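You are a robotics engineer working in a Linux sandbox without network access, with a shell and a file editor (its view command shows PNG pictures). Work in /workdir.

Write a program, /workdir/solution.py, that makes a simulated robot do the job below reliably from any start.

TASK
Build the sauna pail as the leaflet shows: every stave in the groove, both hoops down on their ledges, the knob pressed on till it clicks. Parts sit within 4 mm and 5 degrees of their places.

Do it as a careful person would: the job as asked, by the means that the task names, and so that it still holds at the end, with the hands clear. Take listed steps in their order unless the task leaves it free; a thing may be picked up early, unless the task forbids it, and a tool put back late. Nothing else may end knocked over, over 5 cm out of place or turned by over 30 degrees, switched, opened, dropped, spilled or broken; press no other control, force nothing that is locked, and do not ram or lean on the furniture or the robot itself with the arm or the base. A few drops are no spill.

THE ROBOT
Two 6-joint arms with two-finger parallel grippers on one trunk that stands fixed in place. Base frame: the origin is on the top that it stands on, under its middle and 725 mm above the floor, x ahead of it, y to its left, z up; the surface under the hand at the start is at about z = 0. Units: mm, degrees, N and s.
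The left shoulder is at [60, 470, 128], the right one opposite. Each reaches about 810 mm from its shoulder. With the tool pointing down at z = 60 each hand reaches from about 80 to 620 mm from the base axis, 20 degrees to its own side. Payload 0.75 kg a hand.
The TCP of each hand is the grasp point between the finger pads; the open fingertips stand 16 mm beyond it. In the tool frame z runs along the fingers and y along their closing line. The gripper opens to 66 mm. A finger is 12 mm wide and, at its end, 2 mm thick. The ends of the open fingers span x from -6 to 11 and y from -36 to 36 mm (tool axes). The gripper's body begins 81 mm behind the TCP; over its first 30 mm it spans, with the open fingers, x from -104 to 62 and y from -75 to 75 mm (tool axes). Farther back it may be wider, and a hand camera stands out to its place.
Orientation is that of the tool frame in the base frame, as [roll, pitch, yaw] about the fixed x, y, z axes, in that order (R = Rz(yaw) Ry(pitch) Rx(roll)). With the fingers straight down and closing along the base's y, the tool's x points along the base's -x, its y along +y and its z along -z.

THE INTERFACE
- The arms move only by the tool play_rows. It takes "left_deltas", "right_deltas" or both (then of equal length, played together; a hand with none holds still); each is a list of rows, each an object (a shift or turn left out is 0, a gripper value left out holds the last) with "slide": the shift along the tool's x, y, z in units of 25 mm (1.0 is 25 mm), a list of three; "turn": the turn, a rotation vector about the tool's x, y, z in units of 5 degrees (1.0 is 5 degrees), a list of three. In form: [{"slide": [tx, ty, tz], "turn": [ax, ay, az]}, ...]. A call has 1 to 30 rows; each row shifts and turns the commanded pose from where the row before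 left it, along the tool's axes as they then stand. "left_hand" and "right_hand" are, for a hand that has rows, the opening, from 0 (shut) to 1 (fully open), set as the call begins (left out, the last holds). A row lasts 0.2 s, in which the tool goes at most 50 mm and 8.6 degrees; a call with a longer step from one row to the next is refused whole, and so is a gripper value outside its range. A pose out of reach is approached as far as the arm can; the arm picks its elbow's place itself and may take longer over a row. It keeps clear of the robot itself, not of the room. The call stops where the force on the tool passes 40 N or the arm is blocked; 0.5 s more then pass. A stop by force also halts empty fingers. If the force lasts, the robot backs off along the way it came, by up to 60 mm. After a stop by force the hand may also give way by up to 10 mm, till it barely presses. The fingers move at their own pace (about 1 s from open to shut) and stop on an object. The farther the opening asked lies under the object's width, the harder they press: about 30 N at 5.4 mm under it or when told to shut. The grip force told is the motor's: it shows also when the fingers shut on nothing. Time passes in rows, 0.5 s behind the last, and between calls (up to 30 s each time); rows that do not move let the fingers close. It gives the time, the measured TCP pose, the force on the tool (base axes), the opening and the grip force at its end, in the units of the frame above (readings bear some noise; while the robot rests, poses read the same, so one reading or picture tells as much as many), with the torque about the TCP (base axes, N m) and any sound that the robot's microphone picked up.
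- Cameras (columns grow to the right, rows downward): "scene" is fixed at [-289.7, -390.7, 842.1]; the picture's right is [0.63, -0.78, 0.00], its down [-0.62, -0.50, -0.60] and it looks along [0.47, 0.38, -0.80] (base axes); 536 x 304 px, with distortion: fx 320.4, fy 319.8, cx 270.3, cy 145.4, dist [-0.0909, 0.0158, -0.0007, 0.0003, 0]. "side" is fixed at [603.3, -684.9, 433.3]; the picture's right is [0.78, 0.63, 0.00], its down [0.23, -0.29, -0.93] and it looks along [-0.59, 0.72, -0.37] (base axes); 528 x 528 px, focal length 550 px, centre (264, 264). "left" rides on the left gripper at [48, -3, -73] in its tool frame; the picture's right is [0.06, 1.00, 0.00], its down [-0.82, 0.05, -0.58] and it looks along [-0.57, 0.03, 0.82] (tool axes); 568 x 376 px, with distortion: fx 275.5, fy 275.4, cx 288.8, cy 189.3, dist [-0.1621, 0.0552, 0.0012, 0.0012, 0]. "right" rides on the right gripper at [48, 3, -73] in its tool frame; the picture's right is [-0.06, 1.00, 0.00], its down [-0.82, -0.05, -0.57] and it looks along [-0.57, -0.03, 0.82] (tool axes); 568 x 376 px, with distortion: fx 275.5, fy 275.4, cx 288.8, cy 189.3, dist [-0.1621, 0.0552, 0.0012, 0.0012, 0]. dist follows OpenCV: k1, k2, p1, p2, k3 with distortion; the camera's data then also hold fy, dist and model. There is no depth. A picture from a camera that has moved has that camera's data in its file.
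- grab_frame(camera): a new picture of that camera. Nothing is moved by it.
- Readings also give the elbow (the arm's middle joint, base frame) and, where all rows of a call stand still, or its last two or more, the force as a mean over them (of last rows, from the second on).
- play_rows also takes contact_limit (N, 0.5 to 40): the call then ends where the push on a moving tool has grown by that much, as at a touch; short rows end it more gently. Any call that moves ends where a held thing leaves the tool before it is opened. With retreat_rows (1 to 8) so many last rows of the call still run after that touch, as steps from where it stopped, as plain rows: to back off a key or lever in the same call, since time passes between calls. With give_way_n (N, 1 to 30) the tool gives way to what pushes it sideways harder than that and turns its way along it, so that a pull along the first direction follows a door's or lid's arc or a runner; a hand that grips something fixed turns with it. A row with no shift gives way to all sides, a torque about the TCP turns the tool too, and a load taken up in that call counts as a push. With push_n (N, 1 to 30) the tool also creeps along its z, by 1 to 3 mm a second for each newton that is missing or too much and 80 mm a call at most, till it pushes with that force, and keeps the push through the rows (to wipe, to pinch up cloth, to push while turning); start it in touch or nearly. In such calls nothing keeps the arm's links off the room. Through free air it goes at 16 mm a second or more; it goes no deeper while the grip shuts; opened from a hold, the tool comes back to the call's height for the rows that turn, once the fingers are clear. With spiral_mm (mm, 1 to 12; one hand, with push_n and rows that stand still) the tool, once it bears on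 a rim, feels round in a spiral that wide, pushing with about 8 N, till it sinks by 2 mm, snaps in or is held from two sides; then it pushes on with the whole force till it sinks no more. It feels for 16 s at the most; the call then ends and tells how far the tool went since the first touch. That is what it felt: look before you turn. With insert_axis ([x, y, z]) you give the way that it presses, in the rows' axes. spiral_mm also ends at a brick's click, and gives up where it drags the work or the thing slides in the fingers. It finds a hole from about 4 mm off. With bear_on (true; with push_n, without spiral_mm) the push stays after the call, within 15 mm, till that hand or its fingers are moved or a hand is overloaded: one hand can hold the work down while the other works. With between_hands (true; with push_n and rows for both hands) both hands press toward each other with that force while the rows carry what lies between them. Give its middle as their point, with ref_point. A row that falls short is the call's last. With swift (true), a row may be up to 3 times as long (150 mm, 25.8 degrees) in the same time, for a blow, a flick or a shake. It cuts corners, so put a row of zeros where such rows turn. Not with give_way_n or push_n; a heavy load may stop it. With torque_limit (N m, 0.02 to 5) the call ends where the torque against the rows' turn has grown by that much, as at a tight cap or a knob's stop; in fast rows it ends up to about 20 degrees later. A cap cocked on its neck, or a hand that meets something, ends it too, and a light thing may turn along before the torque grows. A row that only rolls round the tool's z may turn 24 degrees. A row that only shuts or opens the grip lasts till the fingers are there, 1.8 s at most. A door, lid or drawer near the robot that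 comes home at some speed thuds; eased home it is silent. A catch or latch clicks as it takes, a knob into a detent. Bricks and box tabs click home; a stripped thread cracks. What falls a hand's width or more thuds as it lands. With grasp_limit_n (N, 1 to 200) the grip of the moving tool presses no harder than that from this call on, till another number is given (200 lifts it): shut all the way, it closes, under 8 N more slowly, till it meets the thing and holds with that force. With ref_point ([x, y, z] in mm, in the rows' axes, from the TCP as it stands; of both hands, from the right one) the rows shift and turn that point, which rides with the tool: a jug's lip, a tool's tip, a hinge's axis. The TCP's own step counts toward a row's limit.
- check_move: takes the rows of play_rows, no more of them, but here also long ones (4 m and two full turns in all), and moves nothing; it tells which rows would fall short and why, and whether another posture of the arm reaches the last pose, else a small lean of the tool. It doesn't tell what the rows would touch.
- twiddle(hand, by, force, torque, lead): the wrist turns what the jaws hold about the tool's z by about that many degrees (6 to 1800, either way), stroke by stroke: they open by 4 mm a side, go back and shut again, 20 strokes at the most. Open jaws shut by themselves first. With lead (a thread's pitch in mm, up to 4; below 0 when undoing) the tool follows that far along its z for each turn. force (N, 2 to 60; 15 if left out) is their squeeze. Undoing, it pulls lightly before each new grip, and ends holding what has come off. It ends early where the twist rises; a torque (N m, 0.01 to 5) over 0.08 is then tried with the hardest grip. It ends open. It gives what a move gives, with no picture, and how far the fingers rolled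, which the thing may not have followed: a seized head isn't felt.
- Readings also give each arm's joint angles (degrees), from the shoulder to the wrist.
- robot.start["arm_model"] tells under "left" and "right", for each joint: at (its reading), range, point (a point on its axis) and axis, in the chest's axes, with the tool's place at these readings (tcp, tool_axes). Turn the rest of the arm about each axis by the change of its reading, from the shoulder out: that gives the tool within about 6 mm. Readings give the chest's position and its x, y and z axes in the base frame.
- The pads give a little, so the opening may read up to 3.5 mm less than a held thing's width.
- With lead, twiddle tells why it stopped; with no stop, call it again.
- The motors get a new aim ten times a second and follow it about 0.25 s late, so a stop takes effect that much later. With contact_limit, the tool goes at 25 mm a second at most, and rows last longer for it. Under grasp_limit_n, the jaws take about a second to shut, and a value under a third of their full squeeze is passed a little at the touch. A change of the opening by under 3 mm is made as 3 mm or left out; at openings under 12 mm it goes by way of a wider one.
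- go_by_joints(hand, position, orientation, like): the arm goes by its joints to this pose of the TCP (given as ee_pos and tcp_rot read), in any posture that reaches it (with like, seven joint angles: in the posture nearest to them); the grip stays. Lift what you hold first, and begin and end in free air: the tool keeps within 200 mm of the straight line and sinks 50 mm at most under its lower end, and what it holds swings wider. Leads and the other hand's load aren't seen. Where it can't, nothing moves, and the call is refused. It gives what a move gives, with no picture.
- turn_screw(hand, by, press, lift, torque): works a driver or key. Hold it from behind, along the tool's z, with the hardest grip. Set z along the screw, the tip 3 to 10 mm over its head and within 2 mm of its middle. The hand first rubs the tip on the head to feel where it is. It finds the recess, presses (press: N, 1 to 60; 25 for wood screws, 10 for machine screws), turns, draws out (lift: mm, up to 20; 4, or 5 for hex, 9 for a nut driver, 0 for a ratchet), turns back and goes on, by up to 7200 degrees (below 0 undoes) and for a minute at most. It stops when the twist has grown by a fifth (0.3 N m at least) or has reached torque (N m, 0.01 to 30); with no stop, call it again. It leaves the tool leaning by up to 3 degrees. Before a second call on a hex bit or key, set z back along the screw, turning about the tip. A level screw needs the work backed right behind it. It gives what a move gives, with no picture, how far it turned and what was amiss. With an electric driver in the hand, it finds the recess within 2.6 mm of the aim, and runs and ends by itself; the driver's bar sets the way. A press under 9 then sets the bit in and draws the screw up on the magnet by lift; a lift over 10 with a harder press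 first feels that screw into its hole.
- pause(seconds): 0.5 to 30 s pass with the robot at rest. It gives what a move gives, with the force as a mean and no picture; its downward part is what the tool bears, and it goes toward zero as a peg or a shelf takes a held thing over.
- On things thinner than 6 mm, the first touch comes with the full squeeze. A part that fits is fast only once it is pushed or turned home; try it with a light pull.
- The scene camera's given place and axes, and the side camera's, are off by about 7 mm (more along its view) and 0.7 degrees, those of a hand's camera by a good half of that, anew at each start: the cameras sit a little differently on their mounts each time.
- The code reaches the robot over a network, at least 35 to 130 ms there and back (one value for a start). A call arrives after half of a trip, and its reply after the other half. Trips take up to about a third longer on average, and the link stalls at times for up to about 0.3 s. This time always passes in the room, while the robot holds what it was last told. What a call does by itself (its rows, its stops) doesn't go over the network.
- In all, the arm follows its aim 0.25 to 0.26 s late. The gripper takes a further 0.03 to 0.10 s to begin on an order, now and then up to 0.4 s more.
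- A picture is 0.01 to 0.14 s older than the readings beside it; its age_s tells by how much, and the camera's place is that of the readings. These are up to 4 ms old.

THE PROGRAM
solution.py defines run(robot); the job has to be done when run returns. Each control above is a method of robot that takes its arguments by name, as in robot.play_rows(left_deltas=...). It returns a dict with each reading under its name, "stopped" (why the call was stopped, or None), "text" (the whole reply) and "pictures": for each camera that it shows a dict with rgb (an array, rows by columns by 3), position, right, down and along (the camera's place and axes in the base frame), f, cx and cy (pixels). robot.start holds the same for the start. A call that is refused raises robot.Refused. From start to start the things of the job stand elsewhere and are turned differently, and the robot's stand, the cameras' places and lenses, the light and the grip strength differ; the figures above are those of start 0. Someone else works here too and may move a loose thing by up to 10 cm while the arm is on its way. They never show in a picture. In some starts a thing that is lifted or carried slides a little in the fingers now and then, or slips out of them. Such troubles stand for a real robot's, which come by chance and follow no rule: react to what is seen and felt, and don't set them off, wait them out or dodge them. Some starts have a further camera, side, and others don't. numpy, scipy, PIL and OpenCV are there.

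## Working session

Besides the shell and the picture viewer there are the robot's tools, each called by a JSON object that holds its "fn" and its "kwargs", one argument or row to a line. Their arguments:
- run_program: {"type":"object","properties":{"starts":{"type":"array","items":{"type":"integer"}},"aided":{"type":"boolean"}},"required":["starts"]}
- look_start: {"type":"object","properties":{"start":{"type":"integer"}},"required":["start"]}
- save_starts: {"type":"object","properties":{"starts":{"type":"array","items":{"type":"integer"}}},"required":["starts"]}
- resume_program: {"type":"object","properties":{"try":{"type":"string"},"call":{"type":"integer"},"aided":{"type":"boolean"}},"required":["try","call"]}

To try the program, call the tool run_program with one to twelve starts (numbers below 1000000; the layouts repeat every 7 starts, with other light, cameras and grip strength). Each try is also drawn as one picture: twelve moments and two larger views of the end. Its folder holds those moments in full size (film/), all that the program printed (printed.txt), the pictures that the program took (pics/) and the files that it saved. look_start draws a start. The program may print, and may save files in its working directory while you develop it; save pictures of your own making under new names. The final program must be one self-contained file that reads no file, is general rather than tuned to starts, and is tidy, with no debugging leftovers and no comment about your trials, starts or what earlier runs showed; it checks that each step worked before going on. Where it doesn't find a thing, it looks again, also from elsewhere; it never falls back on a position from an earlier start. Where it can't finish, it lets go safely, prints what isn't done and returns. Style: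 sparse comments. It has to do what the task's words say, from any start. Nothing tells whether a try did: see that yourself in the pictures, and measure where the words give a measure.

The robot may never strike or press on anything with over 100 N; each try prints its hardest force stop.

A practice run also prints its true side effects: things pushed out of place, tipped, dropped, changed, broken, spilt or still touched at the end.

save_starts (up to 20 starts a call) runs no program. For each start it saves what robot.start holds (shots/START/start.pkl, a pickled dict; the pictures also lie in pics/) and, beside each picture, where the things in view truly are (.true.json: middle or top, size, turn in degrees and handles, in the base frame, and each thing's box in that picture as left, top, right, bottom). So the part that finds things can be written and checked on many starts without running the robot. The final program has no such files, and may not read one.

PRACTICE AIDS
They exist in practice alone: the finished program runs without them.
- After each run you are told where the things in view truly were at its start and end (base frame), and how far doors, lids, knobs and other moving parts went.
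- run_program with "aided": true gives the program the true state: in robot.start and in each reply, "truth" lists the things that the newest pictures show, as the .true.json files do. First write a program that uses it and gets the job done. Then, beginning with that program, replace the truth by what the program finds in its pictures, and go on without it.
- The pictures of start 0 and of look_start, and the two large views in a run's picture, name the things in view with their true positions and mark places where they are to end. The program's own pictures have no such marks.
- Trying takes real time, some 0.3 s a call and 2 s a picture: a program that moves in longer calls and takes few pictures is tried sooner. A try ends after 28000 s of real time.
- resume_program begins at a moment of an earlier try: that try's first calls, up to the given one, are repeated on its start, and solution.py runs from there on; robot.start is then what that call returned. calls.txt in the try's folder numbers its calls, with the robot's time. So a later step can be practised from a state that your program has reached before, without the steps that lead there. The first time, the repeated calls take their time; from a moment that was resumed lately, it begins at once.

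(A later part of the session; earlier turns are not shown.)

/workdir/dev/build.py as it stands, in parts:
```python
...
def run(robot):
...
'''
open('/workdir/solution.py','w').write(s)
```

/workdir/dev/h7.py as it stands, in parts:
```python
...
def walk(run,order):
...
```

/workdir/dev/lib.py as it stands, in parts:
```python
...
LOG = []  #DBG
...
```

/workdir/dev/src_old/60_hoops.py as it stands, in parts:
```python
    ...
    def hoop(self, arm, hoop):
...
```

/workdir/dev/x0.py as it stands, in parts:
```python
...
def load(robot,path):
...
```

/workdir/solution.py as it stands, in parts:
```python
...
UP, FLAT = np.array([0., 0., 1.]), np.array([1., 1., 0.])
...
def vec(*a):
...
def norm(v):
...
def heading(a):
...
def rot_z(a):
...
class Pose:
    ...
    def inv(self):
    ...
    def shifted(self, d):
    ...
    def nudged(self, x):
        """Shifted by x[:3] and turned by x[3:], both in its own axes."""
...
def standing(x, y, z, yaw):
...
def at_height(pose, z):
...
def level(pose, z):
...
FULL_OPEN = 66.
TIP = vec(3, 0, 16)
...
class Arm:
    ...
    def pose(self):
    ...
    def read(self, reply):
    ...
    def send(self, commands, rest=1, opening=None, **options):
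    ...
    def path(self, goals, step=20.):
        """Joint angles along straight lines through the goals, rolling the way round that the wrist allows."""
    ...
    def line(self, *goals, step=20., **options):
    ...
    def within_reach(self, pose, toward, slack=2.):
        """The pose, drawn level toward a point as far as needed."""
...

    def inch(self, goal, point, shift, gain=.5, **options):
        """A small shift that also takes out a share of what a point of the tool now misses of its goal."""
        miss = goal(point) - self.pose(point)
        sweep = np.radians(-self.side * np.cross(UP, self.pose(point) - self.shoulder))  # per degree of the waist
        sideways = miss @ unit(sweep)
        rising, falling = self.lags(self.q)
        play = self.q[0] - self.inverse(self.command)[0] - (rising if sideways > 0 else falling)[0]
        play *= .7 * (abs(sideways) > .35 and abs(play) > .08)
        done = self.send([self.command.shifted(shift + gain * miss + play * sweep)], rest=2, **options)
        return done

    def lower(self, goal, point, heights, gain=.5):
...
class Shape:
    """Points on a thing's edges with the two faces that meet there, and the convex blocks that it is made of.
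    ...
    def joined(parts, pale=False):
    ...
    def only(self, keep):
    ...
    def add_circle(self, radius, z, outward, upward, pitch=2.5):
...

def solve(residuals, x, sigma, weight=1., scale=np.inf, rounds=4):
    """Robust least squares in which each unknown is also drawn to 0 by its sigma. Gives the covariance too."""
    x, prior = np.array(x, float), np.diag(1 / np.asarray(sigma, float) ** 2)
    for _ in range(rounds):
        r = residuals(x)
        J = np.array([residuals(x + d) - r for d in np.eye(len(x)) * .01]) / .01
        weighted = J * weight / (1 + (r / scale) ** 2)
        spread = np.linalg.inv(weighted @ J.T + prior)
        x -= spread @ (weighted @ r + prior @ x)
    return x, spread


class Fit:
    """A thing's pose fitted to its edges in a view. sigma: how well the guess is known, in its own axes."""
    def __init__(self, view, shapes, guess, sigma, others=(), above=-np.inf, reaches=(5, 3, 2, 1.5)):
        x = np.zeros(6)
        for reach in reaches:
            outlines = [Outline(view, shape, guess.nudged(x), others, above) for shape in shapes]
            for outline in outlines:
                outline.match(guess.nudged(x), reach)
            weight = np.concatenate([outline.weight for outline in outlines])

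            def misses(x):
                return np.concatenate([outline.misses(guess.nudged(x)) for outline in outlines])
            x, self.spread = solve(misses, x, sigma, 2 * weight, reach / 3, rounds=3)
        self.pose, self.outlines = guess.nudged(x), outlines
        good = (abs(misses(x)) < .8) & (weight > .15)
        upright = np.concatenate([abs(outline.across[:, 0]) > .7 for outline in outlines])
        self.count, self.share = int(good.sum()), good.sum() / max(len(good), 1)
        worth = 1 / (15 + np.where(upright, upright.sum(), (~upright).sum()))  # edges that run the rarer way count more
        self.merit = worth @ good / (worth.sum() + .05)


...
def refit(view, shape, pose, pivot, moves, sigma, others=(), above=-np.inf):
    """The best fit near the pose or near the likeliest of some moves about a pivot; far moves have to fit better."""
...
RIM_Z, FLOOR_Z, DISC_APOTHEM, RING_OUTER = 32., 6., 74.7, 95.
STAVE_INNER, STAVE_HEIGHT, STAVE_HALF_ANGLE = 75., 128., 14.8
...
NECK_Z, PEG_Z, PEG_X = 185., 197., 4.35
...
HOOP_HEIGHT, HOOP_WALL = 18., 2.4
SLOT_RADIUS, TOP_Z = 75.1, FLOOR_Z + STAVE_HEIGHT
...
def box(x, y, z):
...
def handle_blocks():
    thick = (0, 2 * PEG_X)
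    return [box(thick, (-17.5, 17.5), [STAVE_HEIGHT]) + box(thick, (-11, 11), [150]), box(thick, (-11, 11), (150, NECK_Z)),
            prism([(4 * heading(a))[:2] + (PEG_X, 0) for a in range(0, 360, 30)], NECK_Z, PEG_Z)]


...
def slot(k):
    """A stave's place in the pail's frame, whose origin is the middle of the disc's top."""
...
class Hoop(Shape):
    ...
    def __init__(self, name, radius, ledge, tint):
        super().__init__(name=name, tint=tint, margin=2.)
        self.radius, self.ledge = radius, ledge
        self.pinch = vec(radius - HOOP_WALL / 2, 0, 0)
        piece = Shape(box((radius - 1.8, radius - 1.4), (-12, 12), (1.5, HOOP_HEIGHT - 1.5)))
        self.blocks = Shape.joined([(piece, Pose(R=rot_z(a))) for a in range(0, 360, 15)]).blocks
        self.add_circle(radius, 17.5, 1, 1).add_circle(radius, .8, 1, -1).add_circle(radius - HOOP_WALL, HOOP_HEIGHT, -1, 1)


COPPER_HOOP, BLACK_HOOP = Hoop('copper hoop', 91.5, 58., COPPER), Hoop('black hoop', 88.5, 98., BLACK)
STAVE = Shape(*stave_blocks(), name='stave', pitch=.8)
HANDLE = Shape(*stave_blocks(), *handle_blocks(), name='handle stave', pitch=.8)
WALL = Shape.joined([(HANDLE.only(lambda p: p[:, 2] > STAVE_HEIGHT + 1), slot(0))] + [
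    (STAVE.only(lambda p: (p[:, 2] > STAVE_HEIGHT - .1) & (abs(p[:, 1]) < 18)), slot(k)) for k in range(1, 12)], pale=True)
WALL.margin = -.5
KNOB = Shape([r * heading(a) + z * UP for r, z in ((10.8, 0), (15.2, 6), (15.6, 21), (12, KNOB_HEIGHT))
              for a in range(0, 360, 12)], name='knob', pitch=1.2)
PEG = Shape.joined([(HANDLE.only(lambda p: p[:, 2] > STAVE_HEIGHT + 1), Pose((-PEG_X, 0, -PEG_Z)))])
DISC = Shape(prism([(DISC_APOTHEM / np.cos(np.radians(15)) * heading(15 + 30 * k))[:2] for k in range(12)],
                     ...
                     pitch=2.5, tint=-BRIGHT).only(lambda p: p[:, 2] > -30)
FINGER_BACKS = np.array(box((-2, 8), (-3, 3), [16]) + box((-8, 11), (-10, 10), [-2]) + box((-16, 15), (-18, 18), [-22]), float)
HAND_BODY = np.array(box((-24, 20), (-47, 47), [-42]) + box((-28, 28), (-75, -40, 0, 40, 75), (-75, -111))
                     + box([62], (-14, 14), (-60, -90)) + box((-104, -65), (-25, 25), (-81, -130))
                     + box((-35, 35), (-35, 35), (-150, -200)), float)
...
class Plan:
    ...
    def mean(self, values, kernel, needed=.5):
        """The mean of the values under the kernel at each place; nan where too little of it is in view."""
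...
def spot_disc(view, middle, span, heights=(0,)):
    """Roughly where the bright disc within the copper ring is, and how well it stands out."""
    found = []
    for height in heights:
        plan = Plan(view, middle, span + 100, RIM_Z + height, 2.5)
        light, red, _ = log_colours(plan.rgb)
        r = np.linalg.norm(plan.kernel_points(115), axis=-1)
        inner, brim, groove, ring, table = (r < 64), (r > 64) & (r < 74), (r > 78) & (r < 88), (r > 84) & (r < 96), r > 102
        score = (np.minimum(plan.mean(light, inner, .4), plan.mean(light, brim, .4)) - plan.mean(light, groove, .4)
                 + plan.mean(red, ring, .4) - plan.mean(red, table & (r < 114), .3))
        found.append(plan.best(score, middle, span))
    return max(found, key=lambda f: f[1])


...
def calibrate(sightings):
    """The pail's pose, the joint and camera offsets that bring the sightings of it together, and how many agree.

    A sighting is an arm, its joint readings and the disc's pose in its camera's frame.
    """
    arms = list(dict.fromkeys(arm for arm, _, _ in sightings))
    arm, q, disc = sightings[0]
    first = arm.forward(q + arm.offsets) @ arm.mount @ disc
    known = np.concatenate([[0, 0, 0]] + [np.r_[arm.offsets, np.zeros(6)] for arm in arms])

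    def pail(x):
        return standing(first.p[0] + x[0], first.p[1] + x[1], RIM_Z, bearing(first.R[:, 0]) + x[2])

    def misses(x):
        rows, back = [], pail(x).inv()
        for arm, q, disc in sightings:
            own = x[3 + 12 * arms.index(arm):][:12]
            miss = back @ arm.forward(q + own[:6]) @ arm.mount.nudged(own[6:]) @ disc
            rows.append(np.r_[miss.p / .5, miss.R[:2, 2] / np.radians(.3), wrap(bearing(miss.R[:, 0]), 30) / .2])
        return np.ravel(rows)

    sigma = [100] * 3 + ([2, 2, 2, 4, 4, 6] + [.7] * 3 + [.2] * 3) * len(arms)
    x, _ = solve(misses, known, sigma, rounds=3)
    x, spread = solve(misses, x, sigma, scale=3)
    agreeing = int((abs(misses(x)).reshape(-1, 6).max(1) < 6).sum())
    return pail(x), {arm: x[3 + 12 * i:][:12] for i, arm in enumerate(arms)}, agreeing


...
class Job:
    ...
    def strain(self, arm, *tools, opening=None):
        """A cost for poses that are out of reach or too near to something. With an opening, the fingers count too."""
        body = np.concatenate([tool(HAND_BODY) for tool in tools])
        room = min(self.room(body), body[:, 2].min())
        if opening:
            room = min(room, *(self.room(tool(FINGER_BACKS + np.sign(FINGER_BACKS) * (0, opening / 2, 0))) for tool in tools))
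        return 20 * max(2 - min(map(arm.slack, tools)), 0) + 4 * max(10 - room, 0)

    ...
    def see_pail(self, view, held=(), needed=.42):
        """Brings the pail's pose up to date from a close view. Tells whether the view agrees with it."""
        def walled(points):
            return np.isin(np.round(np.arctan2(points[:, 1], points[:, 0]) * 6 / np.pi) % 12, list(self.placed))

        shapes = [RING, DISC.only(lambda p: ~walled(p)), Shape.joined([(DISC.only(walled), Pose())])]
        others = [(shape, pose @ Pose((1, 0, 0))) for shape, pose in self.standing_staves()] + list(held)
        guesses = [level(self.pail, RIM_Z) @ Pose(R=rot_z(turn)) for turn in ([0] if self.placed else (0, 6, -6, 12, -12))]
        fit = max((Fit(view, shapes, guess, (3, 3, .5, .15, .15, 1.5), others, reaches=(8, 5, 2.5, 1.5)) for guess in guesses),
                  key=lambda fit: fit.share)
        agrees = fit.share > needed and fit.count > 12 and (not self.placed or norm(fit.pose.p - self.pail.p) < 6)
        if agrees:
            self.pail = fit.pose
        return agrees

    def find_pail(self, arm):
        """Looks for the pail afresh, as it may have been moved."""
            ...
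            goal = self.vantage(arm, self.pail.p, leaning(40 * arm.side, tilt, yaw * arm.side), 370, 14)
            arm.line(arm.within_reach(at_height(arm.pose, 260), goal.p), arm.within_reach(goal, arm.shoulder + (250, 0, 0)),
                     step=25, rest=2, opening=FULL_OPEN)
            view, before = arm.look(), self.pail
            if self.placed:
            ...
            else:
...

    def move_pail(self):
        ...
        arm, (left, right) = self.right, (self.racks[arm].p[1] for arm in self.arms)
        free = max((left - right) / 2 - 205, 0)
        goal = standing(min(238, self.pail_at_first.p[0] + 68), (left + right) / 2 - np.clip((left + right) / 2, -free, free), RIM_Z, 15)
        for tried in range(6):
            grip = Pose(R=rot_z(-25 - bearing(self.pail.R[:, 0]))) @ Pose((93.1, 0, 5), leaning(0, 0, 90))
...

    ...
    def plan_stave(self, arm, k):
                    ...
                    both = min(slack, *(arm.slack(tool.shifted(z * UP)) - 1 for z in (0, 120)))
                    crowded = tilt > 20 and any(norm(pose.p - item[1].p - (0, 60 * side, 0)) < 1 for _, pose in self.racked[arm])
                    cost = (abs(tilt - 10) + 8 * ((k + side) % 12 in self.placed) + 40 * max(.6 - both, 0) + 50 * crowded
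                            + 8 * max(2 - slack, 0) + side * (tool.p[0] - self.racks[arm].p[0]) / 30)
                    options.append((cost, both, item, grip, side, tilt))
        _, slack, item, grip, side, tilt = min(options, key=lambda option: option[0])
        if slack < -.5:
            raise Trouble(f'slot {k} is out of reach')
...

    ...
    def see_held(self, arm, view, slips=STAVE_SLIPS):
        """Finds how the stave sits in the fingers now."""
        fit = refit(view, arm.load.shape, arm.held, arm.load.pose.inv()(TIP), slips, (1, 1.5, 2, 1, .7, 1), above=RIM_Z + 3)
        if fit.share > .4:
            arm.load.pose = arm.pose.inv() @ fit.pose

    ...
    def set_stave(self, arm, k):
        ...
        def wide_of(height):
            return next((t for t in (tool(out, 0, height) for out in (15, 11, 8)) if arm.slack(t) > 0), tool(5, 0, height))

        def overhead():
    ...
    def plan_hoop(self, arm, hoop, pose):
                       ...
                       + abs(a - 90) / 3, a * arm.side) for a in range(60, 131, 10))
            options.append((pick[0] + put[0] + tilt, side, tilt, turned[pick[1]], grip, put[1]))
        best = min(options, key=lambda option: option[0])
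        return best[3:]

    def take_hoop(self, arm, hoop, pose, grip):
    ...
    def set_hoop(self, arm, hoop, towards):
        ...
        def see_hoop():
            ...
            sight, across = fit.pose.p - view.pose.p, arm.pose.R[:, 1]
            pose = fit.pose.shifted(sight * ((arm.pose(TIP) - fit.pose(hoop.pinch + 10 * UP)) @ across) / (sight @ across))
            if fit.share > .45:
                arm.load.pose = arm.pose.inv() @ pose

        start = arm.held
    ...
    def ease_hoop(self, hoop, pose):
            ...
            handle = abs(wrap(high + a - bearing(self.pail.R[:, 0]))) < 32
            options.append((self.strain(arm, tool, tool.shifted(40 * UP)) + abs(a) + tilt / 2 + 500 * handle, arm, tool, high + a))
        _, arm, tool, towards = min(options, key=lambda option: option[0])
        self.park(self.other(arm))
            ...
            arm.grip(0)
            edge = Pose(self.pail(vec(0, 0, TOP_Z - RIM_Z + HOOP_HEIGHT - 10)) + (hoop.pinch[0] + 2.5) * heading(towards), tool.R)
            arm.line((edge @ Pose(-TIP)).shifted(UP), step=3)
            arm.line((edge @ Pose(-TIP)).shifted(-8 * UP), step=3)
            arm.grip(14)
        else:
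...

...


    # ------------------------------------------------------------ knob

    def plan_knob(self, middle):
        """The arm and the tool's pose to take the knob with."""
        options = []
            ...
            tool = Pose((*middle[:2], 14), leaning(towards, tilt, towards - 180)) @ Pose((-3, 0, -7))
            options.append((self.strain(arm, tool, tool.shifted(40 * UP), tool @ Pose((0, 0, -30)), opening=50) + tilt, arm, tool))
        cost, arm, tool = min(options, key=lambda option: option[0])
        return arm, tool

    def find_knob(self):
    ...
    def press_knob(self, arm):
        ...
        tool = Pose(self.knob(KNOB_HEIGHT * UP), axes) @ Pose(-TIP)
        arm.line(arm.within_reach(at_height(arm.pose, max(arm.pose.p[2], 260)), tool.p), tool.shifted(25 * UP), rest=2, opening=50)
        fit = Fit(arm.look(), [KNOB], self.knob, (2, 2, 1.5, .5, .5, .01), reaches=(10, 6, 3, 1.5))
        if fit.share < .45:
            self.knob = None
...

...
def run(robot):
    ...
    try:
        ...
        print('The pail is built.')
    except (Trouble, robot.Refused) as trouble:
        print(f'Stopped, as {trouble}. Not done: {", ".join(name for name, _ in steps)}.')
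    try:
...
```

```bash
cd /workdir; cat > dev/tidy.py <<'E'
import subprocess
subprocess.run(['python3','/workdir/dev/build.py','final'],check=True)
s=open('/workdir/solution.py').read()
def sub(a,b):
    global s
    assert s.count(a)==1,(s.count(a),a); s=s.replace(a,b)
sub('''    def inch(self, goal, point, shift, gain=.5, **options):''','''    def inch(self, goal, point, shift, gain=.5):''')
sub('''        done = self.send([self.command.shifted(shift + gain * miss + play * sweep)], rest=2, **options)
        return done
''','''        self.send([self.command.shifted(shift + gain * miss + play * sweep)], rest=2)
''')
sub('''def solve(residuals, x, sigma, weight=1., scale=np.inf, rounds=4):
    """Robust least squares in which each unknown is also drawn to 0 by its sigma. Gives the covariance too."""''',
'''def solve(residuals, x, sigma, weight=1., scale=np.inf, rounds=4):
    """Robust least squares in which each unknown is also drawn to 0 by its sigma."""''')
sub('''        spread = np.linalg.inv(weighted @ J.T + prior)
        x -= spread @ (weighted @ r + prior @ x)
    return x, spread
''','''        x -= np.linalg.solve(weighted @ J.T + prior, weighted @ r + prior @ x)
    return x
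''')
sub('x, self.spread = solve(','x = solve(')
sub('x, _ = solve(misses, known','x = solve(misses, known')
sub('x, spread = solve(','x = solve(')
sub('self.pose, self.outlines = guess.nudged(x), outlines','self.pose = guess.nudged(x)')
sub('''    return [box(thick, (-17.5, 17.5), [STAVE_HEIGHT]) + box(thick, (-11, 11), [150]), box(thick, (-11, 11), (150, NECK_Z)),
''','''    return [box(thick, (-17.5, 17.5), [STAVE_HEIGHT]) + box(thick, (-11, 11), [150]),
            box(thick, (-11, 11), (150, NECK_Z)),
''')
sub('''        self.add_circle(radius, 17.5, 1, 1).add_circle(radius, .8, 1, -1).add_circle(radius - HOOP_WALL, HOOP_HEIGHT, -1, 1)
''','''        self.add_circle(radius, 17.5, 1, 1).add_circle(radius, .8, 1, -1)
        self.add_circle(radius - HOOP_WALL, HOOP_HEIGHT, -1, 1)
''')
sub('''WALL = Shape.joined([(HANDLE.only(lambda p: p[:, 2] > STAVE_HEIGHT + 1), slot(0))] + [
    (STAVE.only(lambda p: (p[:, 2] > STAVE_HEIGHT - .1) & (abs(p[:, 1]) < 18)), slot(k)) for k in range(1, 12)], pale=True)
''','''NECK = HANDLE.only(lambda p: p[:, 2] > STAVE_HEIGHT + 1)
STAVE_TOP = STAVE.only(lambda p: (p[:, 2] > STAVE_HEIGHT - .1) & (abs(p[:, 1]) < 18))
WALL = Shape.joined([(NECK, slot(0))] + [(STAVE_TOP, slot(k)) for k in range(1, 12)], pale=True)
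''')
sub('''PEG = Shape.joined([(HANDLE.only(lambda p: p[:, 2] > STAVE_HEIGHT + 1), Pose((-PEG_X, 0, -PEG_Z)))])''',
'''PEG = Shape.joined([(NECK, Pose((-PEG_X, 0, -PEG_Z)))])''')
sub('''FINGER_BACKS = np.array(box((-2, 8), (-3, 3), [16]) + box((-8, 11), (-10, 10), [-2]) + box((-16, 15), (-18, 18), [-22]), float)
''','''FINGER_BACKS = np.array(box((-2, 8), (-3, 3), [16]) + box((-8, 11), (-10, 10), [-2])
                        + box((-16, 15), (-18, 18), [-22]), float)
''')
sub('''        inner, brim, groove, ring, table = (r < 64), (r > 64) & (r < 74), (r > 78) & (r < 88), (r > 84) & (r < 96), r > 102
''','''        inner, brim, groove, ring, table = ((low < r) & (r < high)
                                            for low, high in ((-1, 64), (64, 74), (78, 88), (84, 96), (102, 114)))
''')
sub('plan.mean(red, table & (r < 114), .3)','plan.mean(red, table, .3)')
sub('''            room = min(room, *(self.room(tool(FINGER_BACKS + np.sign(FINGER_BACKS) * (0, opening / 2, 0))) for tool in tools))
''','''            fingers = FINGER_BACKS + np.sign(FINGER_BACKS) * (0, opening / 2, 0)
            room = min(room, *(self.room(tool(fingers)) for tool in tools))
''')
sub('''        guesses = [level(self.pail, RIM_Z) @ Pose(R=rot_z(turn)) for turn in ([0] if self.placed else (0, 6, -6, 12, -12))]
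        fit = max((Fit(view, shapes, guess, (3, 3, .5, .15, .15, 1.5), others, reaches=(8, 5, 2.5, 1.5)) for guess in guesses),
                  key=lambda fit: fit.share)
''','''        turns = [0] if self.placed else (0, 6, -6, 12, -12)
        fit = max((Fit(view, shapes, level(self.pail, RIM_Z) @ Pose(R=rot_z(turn)), (3, 3, .5, .15, .15, 1.5), others,
                       reaches=(8, 5, 2.5, 1.5)) for turn in turns), key=lambda fit: fit.share)
''')
sub('''            arm.line(arm.within_reach(at_height(arm.pose, 260), goal.p), arm.within_reach(goal, arm.shoulder + (250, 0, 0)),
                     step=25, rest=2, opening=FULL_OPEN)
''','''            arm.line(arm.within_reach(at_height(arm.pose, 260), goal.p),
                     arm.within_reach(goal, arm.shoulder + (250, 0, 0)), step=25, rest=2, opening=FULL_OPEN)
''')
sub('''        free = max((left - right) / 2 - 205, 0)
        goal = standing(min(238, self.pail_at_first.p[0] + 68), (left + right) / 2 - np.clip((left + right) / 2, -free, free), RIM_Z, 15)
''','''        between, free = (left + right) / 2, max((left - right) / 2 - 205, 0)
        goal = standing(min(238, self.pail_at_first.p[0] + 68), between - np.clip(between, -free, free), RIM_Z, 15)
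''')
sub('''                    crowded = tilt > 20 and any(norm(pose.p - item[1].p - (0, 60 * side, 0)) < 1 for _, pose in self.racked[arm])
                    cost = (abs(tilt - 10) + 8 * ((k + side) % 12 in self.placed) + 40 * max(.6 - both, 0) + 50 * crowded
                            + 8 * max(2 - slack, 0) + side * (tool.p[0] - self.racks[arm].p[0]) / 30)
                    options.append((cost, both, item, grip, side, tilt))
        _, slack, item, grip, side, tilt = min(options, key=lambda option: option[0])
''','''                    beside = item[1].p + (0, 60 * side, 0)
                    crowded = tilt > 20 and any(norm(pose.p - beside) < 1 for _, pose in self.racked[arm])
                    cost = (abs(tilt - 10) + 8 * ((k + side) % 12 in self.placed) + 40 * max(.6 - both, 0)
                            + 50 * crowded + 8 * max(2 - slack, 0) + side * (tool.p[0] - self.racks[arm].p[0]) / 30)
                    options.append((cost, both, item, grip))
        _, slack, item, grip = min(options, key=lambda option: option[0])
''')
sub('''        fit = refit(view, arm.load.shape, arm.held, arm.load.pose.inv()(TIP), slips, (1, 1.5, 2, 1, .7, 1), above=RIM_Z + 3)
''','''        pinch = arm.load.pose.inv()(TIP)
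        fit = refit(view, arm.load.shape, arm.held, pinch, slips, (1, 1.5, 2, 1, .7, 1), above=RIM_Z + 3)
''')
sub('''            return next((t for t in (tool(out, 0, height) for out in (15, 11, 8)) if arm.slack(t) > 0), tool(5, 0, height))
''','''            return tool(next((out for out in (15, 11, 8) if arm.slack(tool(out, 0, height)) > 0), 5), 0, height)
''')
sub('''            pose = fit.pose.shifted(sight * ((arm.pose(TIP) - fit.pose(hoop.pinch + 10 * UP)) @ across) / (sight @ across))
            if fit.share > .45:
                arm.load.pose = arm.pose.inv() @ pose
''','''            nearer = (arm.pose(TIP) - fit.pose(hoop.pinch + 10 * UP)) @ across / (sight @ across)
            if fit.share > .45:
                arm.load.pose = arm.pose.inv() @ fit.pose.shifted(nearer * sight)
''')
sub('''            options.append((self.strain(arm, tool, tool.shifted(40 * UP)) + abs(a) + tilt / 2 + 500 * handle, arm, tool, high + a))
''','''            cost = self.strain(arm, tool, tool.shifted(40 * UP)) + abs(a) + tilt / 2 + 500 * handle
            options.append((cost, arm, tool, high + a))
''')
sub('''            edge = Pose(self.pail(vec(0, 0, TOP_Z - RIM_Z + HOOP_HEIGHT - 10)) + (hoop.pinch[0] + 2.5) * heading(towards), tool.R)
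            arm.line((edge @ Pose(-TIP)).shifted(UP), step=3)
            arm.line((edge @ Pose(-TIP)).shifted(-8 * UP), step=3)
''','''            edge = self.pail((TOP_Z - RIM_Z + HOOP_HEIGHT - 10) * UP) + (hoop.pinch[0] + 2.5) * heading(towards)
            for height in (1, -8):
                arm.line(Pose(edge + height * UP, tool.R) @ Pose(-TIP), step=3)
''')
sub('''            options.append((pick[0] + put[0] + tilt, side, tilt, turned[pick[1]], grip, put[1]))
        best = min(options, key=lambda option: option[0])
        return best[3:]
''','''            options.append((pick[0] + put[0] + tilt, turned[pick[1]], grip, put[1]))
        return min(options, key=lambda option: option[0])[1:]
''')
sub('''            options.append((self.strain(arm, tool, tool.shifted(40 * UP), tool @ Pose((0, 0, -30)), opening=50) + tilt, arm, tool))
        cost, arm, tool = min(options, key=lambda option: option[0])
        return arm, tool
''','''            cost = self.strain(arm, tool, tool.shifted(40 * UP), tool @ Pose((0, 0, -30)), opening=50) + tilt
            options.append((cost, arm, tool))
        return min(options, key=lambda option: option[0])[1:]
''')
sub('''        arm.line(arm.within_reach(at_height(arm.pose, max(arm.pose.p[2], 260)), tool.p), tool.shifted(25 * UP), rest=2, opening=50)
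''','''        arm.line(arm.within_reach(at_height(arm.pose, max(arm.pose.p[2], 260)), tool.p), tool.shifted(25 * UP),
                 rest=2, opening=50)
''')
sub('''ledge')


    # ------------------------------------------------------------ knob''','''ledge')

    # ------------------------------------------------------------ knob''')
sub('''    except (Trouble, robot.Refused) as trouble:
        print(f'Stopped, as''','''    except (Trouble, robot.Refused, ValueError) as trouble:
        print(f'Stopped, as''')
open('/workdir/solution.py','w').write(s)
E
python3 dev/tidy.py && awk 'length>120{print FNR": "$0}' solution.py; python3 - <<'E'
import ast,re,sys
sys.path.insert(0,'/workdir')
import solution
src=open('/workdir/solution.py').read(); t=ast.parse(src)
# locals never read
for f in ast.walk(t):
    if isinstance(f,ast.FunctionDef):
        st={n.id for n in ast.walk(f) if isinstance(n,ast.Name) and isinstance(n.ctx,ast.Store)}|{a.arg for a in f.args.args+f.args.kwonlyargs}
        ld={n.id for n in ast.walk(f) if isinstance(n,ast.Name) and isinstance(n.ctx,ast.Load)}
        u=st-ld-{'_'}
        if u: print('unused',f.name,u)
names=[n.id for n in ast.walk(t) if isinstance(n,ast.Name) and isinstance(n.ctx,ast.Load)]+[n.attr for n in ast.walk(t) if isinstance(n,ast.Attribute) and isinstance(n.ctx,ast.Load)]
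for n in ast.walk(t):
    if isinstance(n,(ast.FunctionDef,ast.ClassDef)) and n.name not in names and not n.name.startswith('__'): print('never called',n.name)
    if isinstance(n,ast.Attribute) and isinstance(n.ctx,ast.Store) and n.attr not in names: print('attr',n.attr)
for n in t.body:
    if isinstance(n,ast.Assign):
        for m in ast.walk(n.targets[0]):
            if isinstance(m,ast.Name) and isinstance(m.ctx,ast.Store) and m.id not in names: print('const',m.id)
import builtins
defined={n.id for n in ast.walk(t) if isinstance(n,ast.Name) and isinstance(n.ctx,ast.Store)}|{a.arg for a in ast.walk(t) if isinstance(a,ast.arg)}|set(dir(solution))|set(dir(builtins))|{n.name for n in ast.walk(t) if isinstance(n,(ast.FunctionDef,ast.ExceptHandler))}
print('undefined',{n.id for n in ast.walk(t) if isinstance(n,ast.Name)}-defined)
print(re.findall(r'.*(?:note\(|save\(|LOG|pickle|truth|open\().*',src))
print([l.strip() for l in src.split('\n') if '#' in l and '---' not in l])
E
rm -rf __pycache__; cp solution.py dev/final_042.py
```

```text
unused park {'self'}
unused vantage {'self'}
unused see_held {'self'}
unused take_hoop {'self'}
never called run
undefined set()
[]
["JOINT_HIGH = vec(76.0, 66, 174, 170, 122, 171)  # farther in, the waist meets the robot's body", 'sweep = np.radians(-self.side * np.cross(UP, self.pose(point) - self.shoulder))  # per degree of the waist', 'worth = 1 / (15 + np.where(upright, upright.sum(), (~upright).sum()))  # edges that run the rarer way count more', 'STAVE_STEPS = ((0, 58, 90.75), (58, 98, 87.9), (98, STAVE_HEIGHT, 85.))  # from, to, outer radius', "FOOT = vec(8, 0, 0)  # the middle of a stave's foot", 'CARRY_Z = 155.  # a foot at this height passes over every plain stave', "self.knob = self.presser = None  # the knob's pose once it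 is on the peg, and the arm that put it there", "self.placed = {}  # slot: shape and pose in the pail's frame", 'self.carried = set()  # hoops that have been taken toward the pail', 'continue  # the hand has to lean away from the handle', 'left = self.pail.inv()(goal(TIP))[2] + RIM_Z - TOP_Z  # till the inner fingertip is level with the staves']
```

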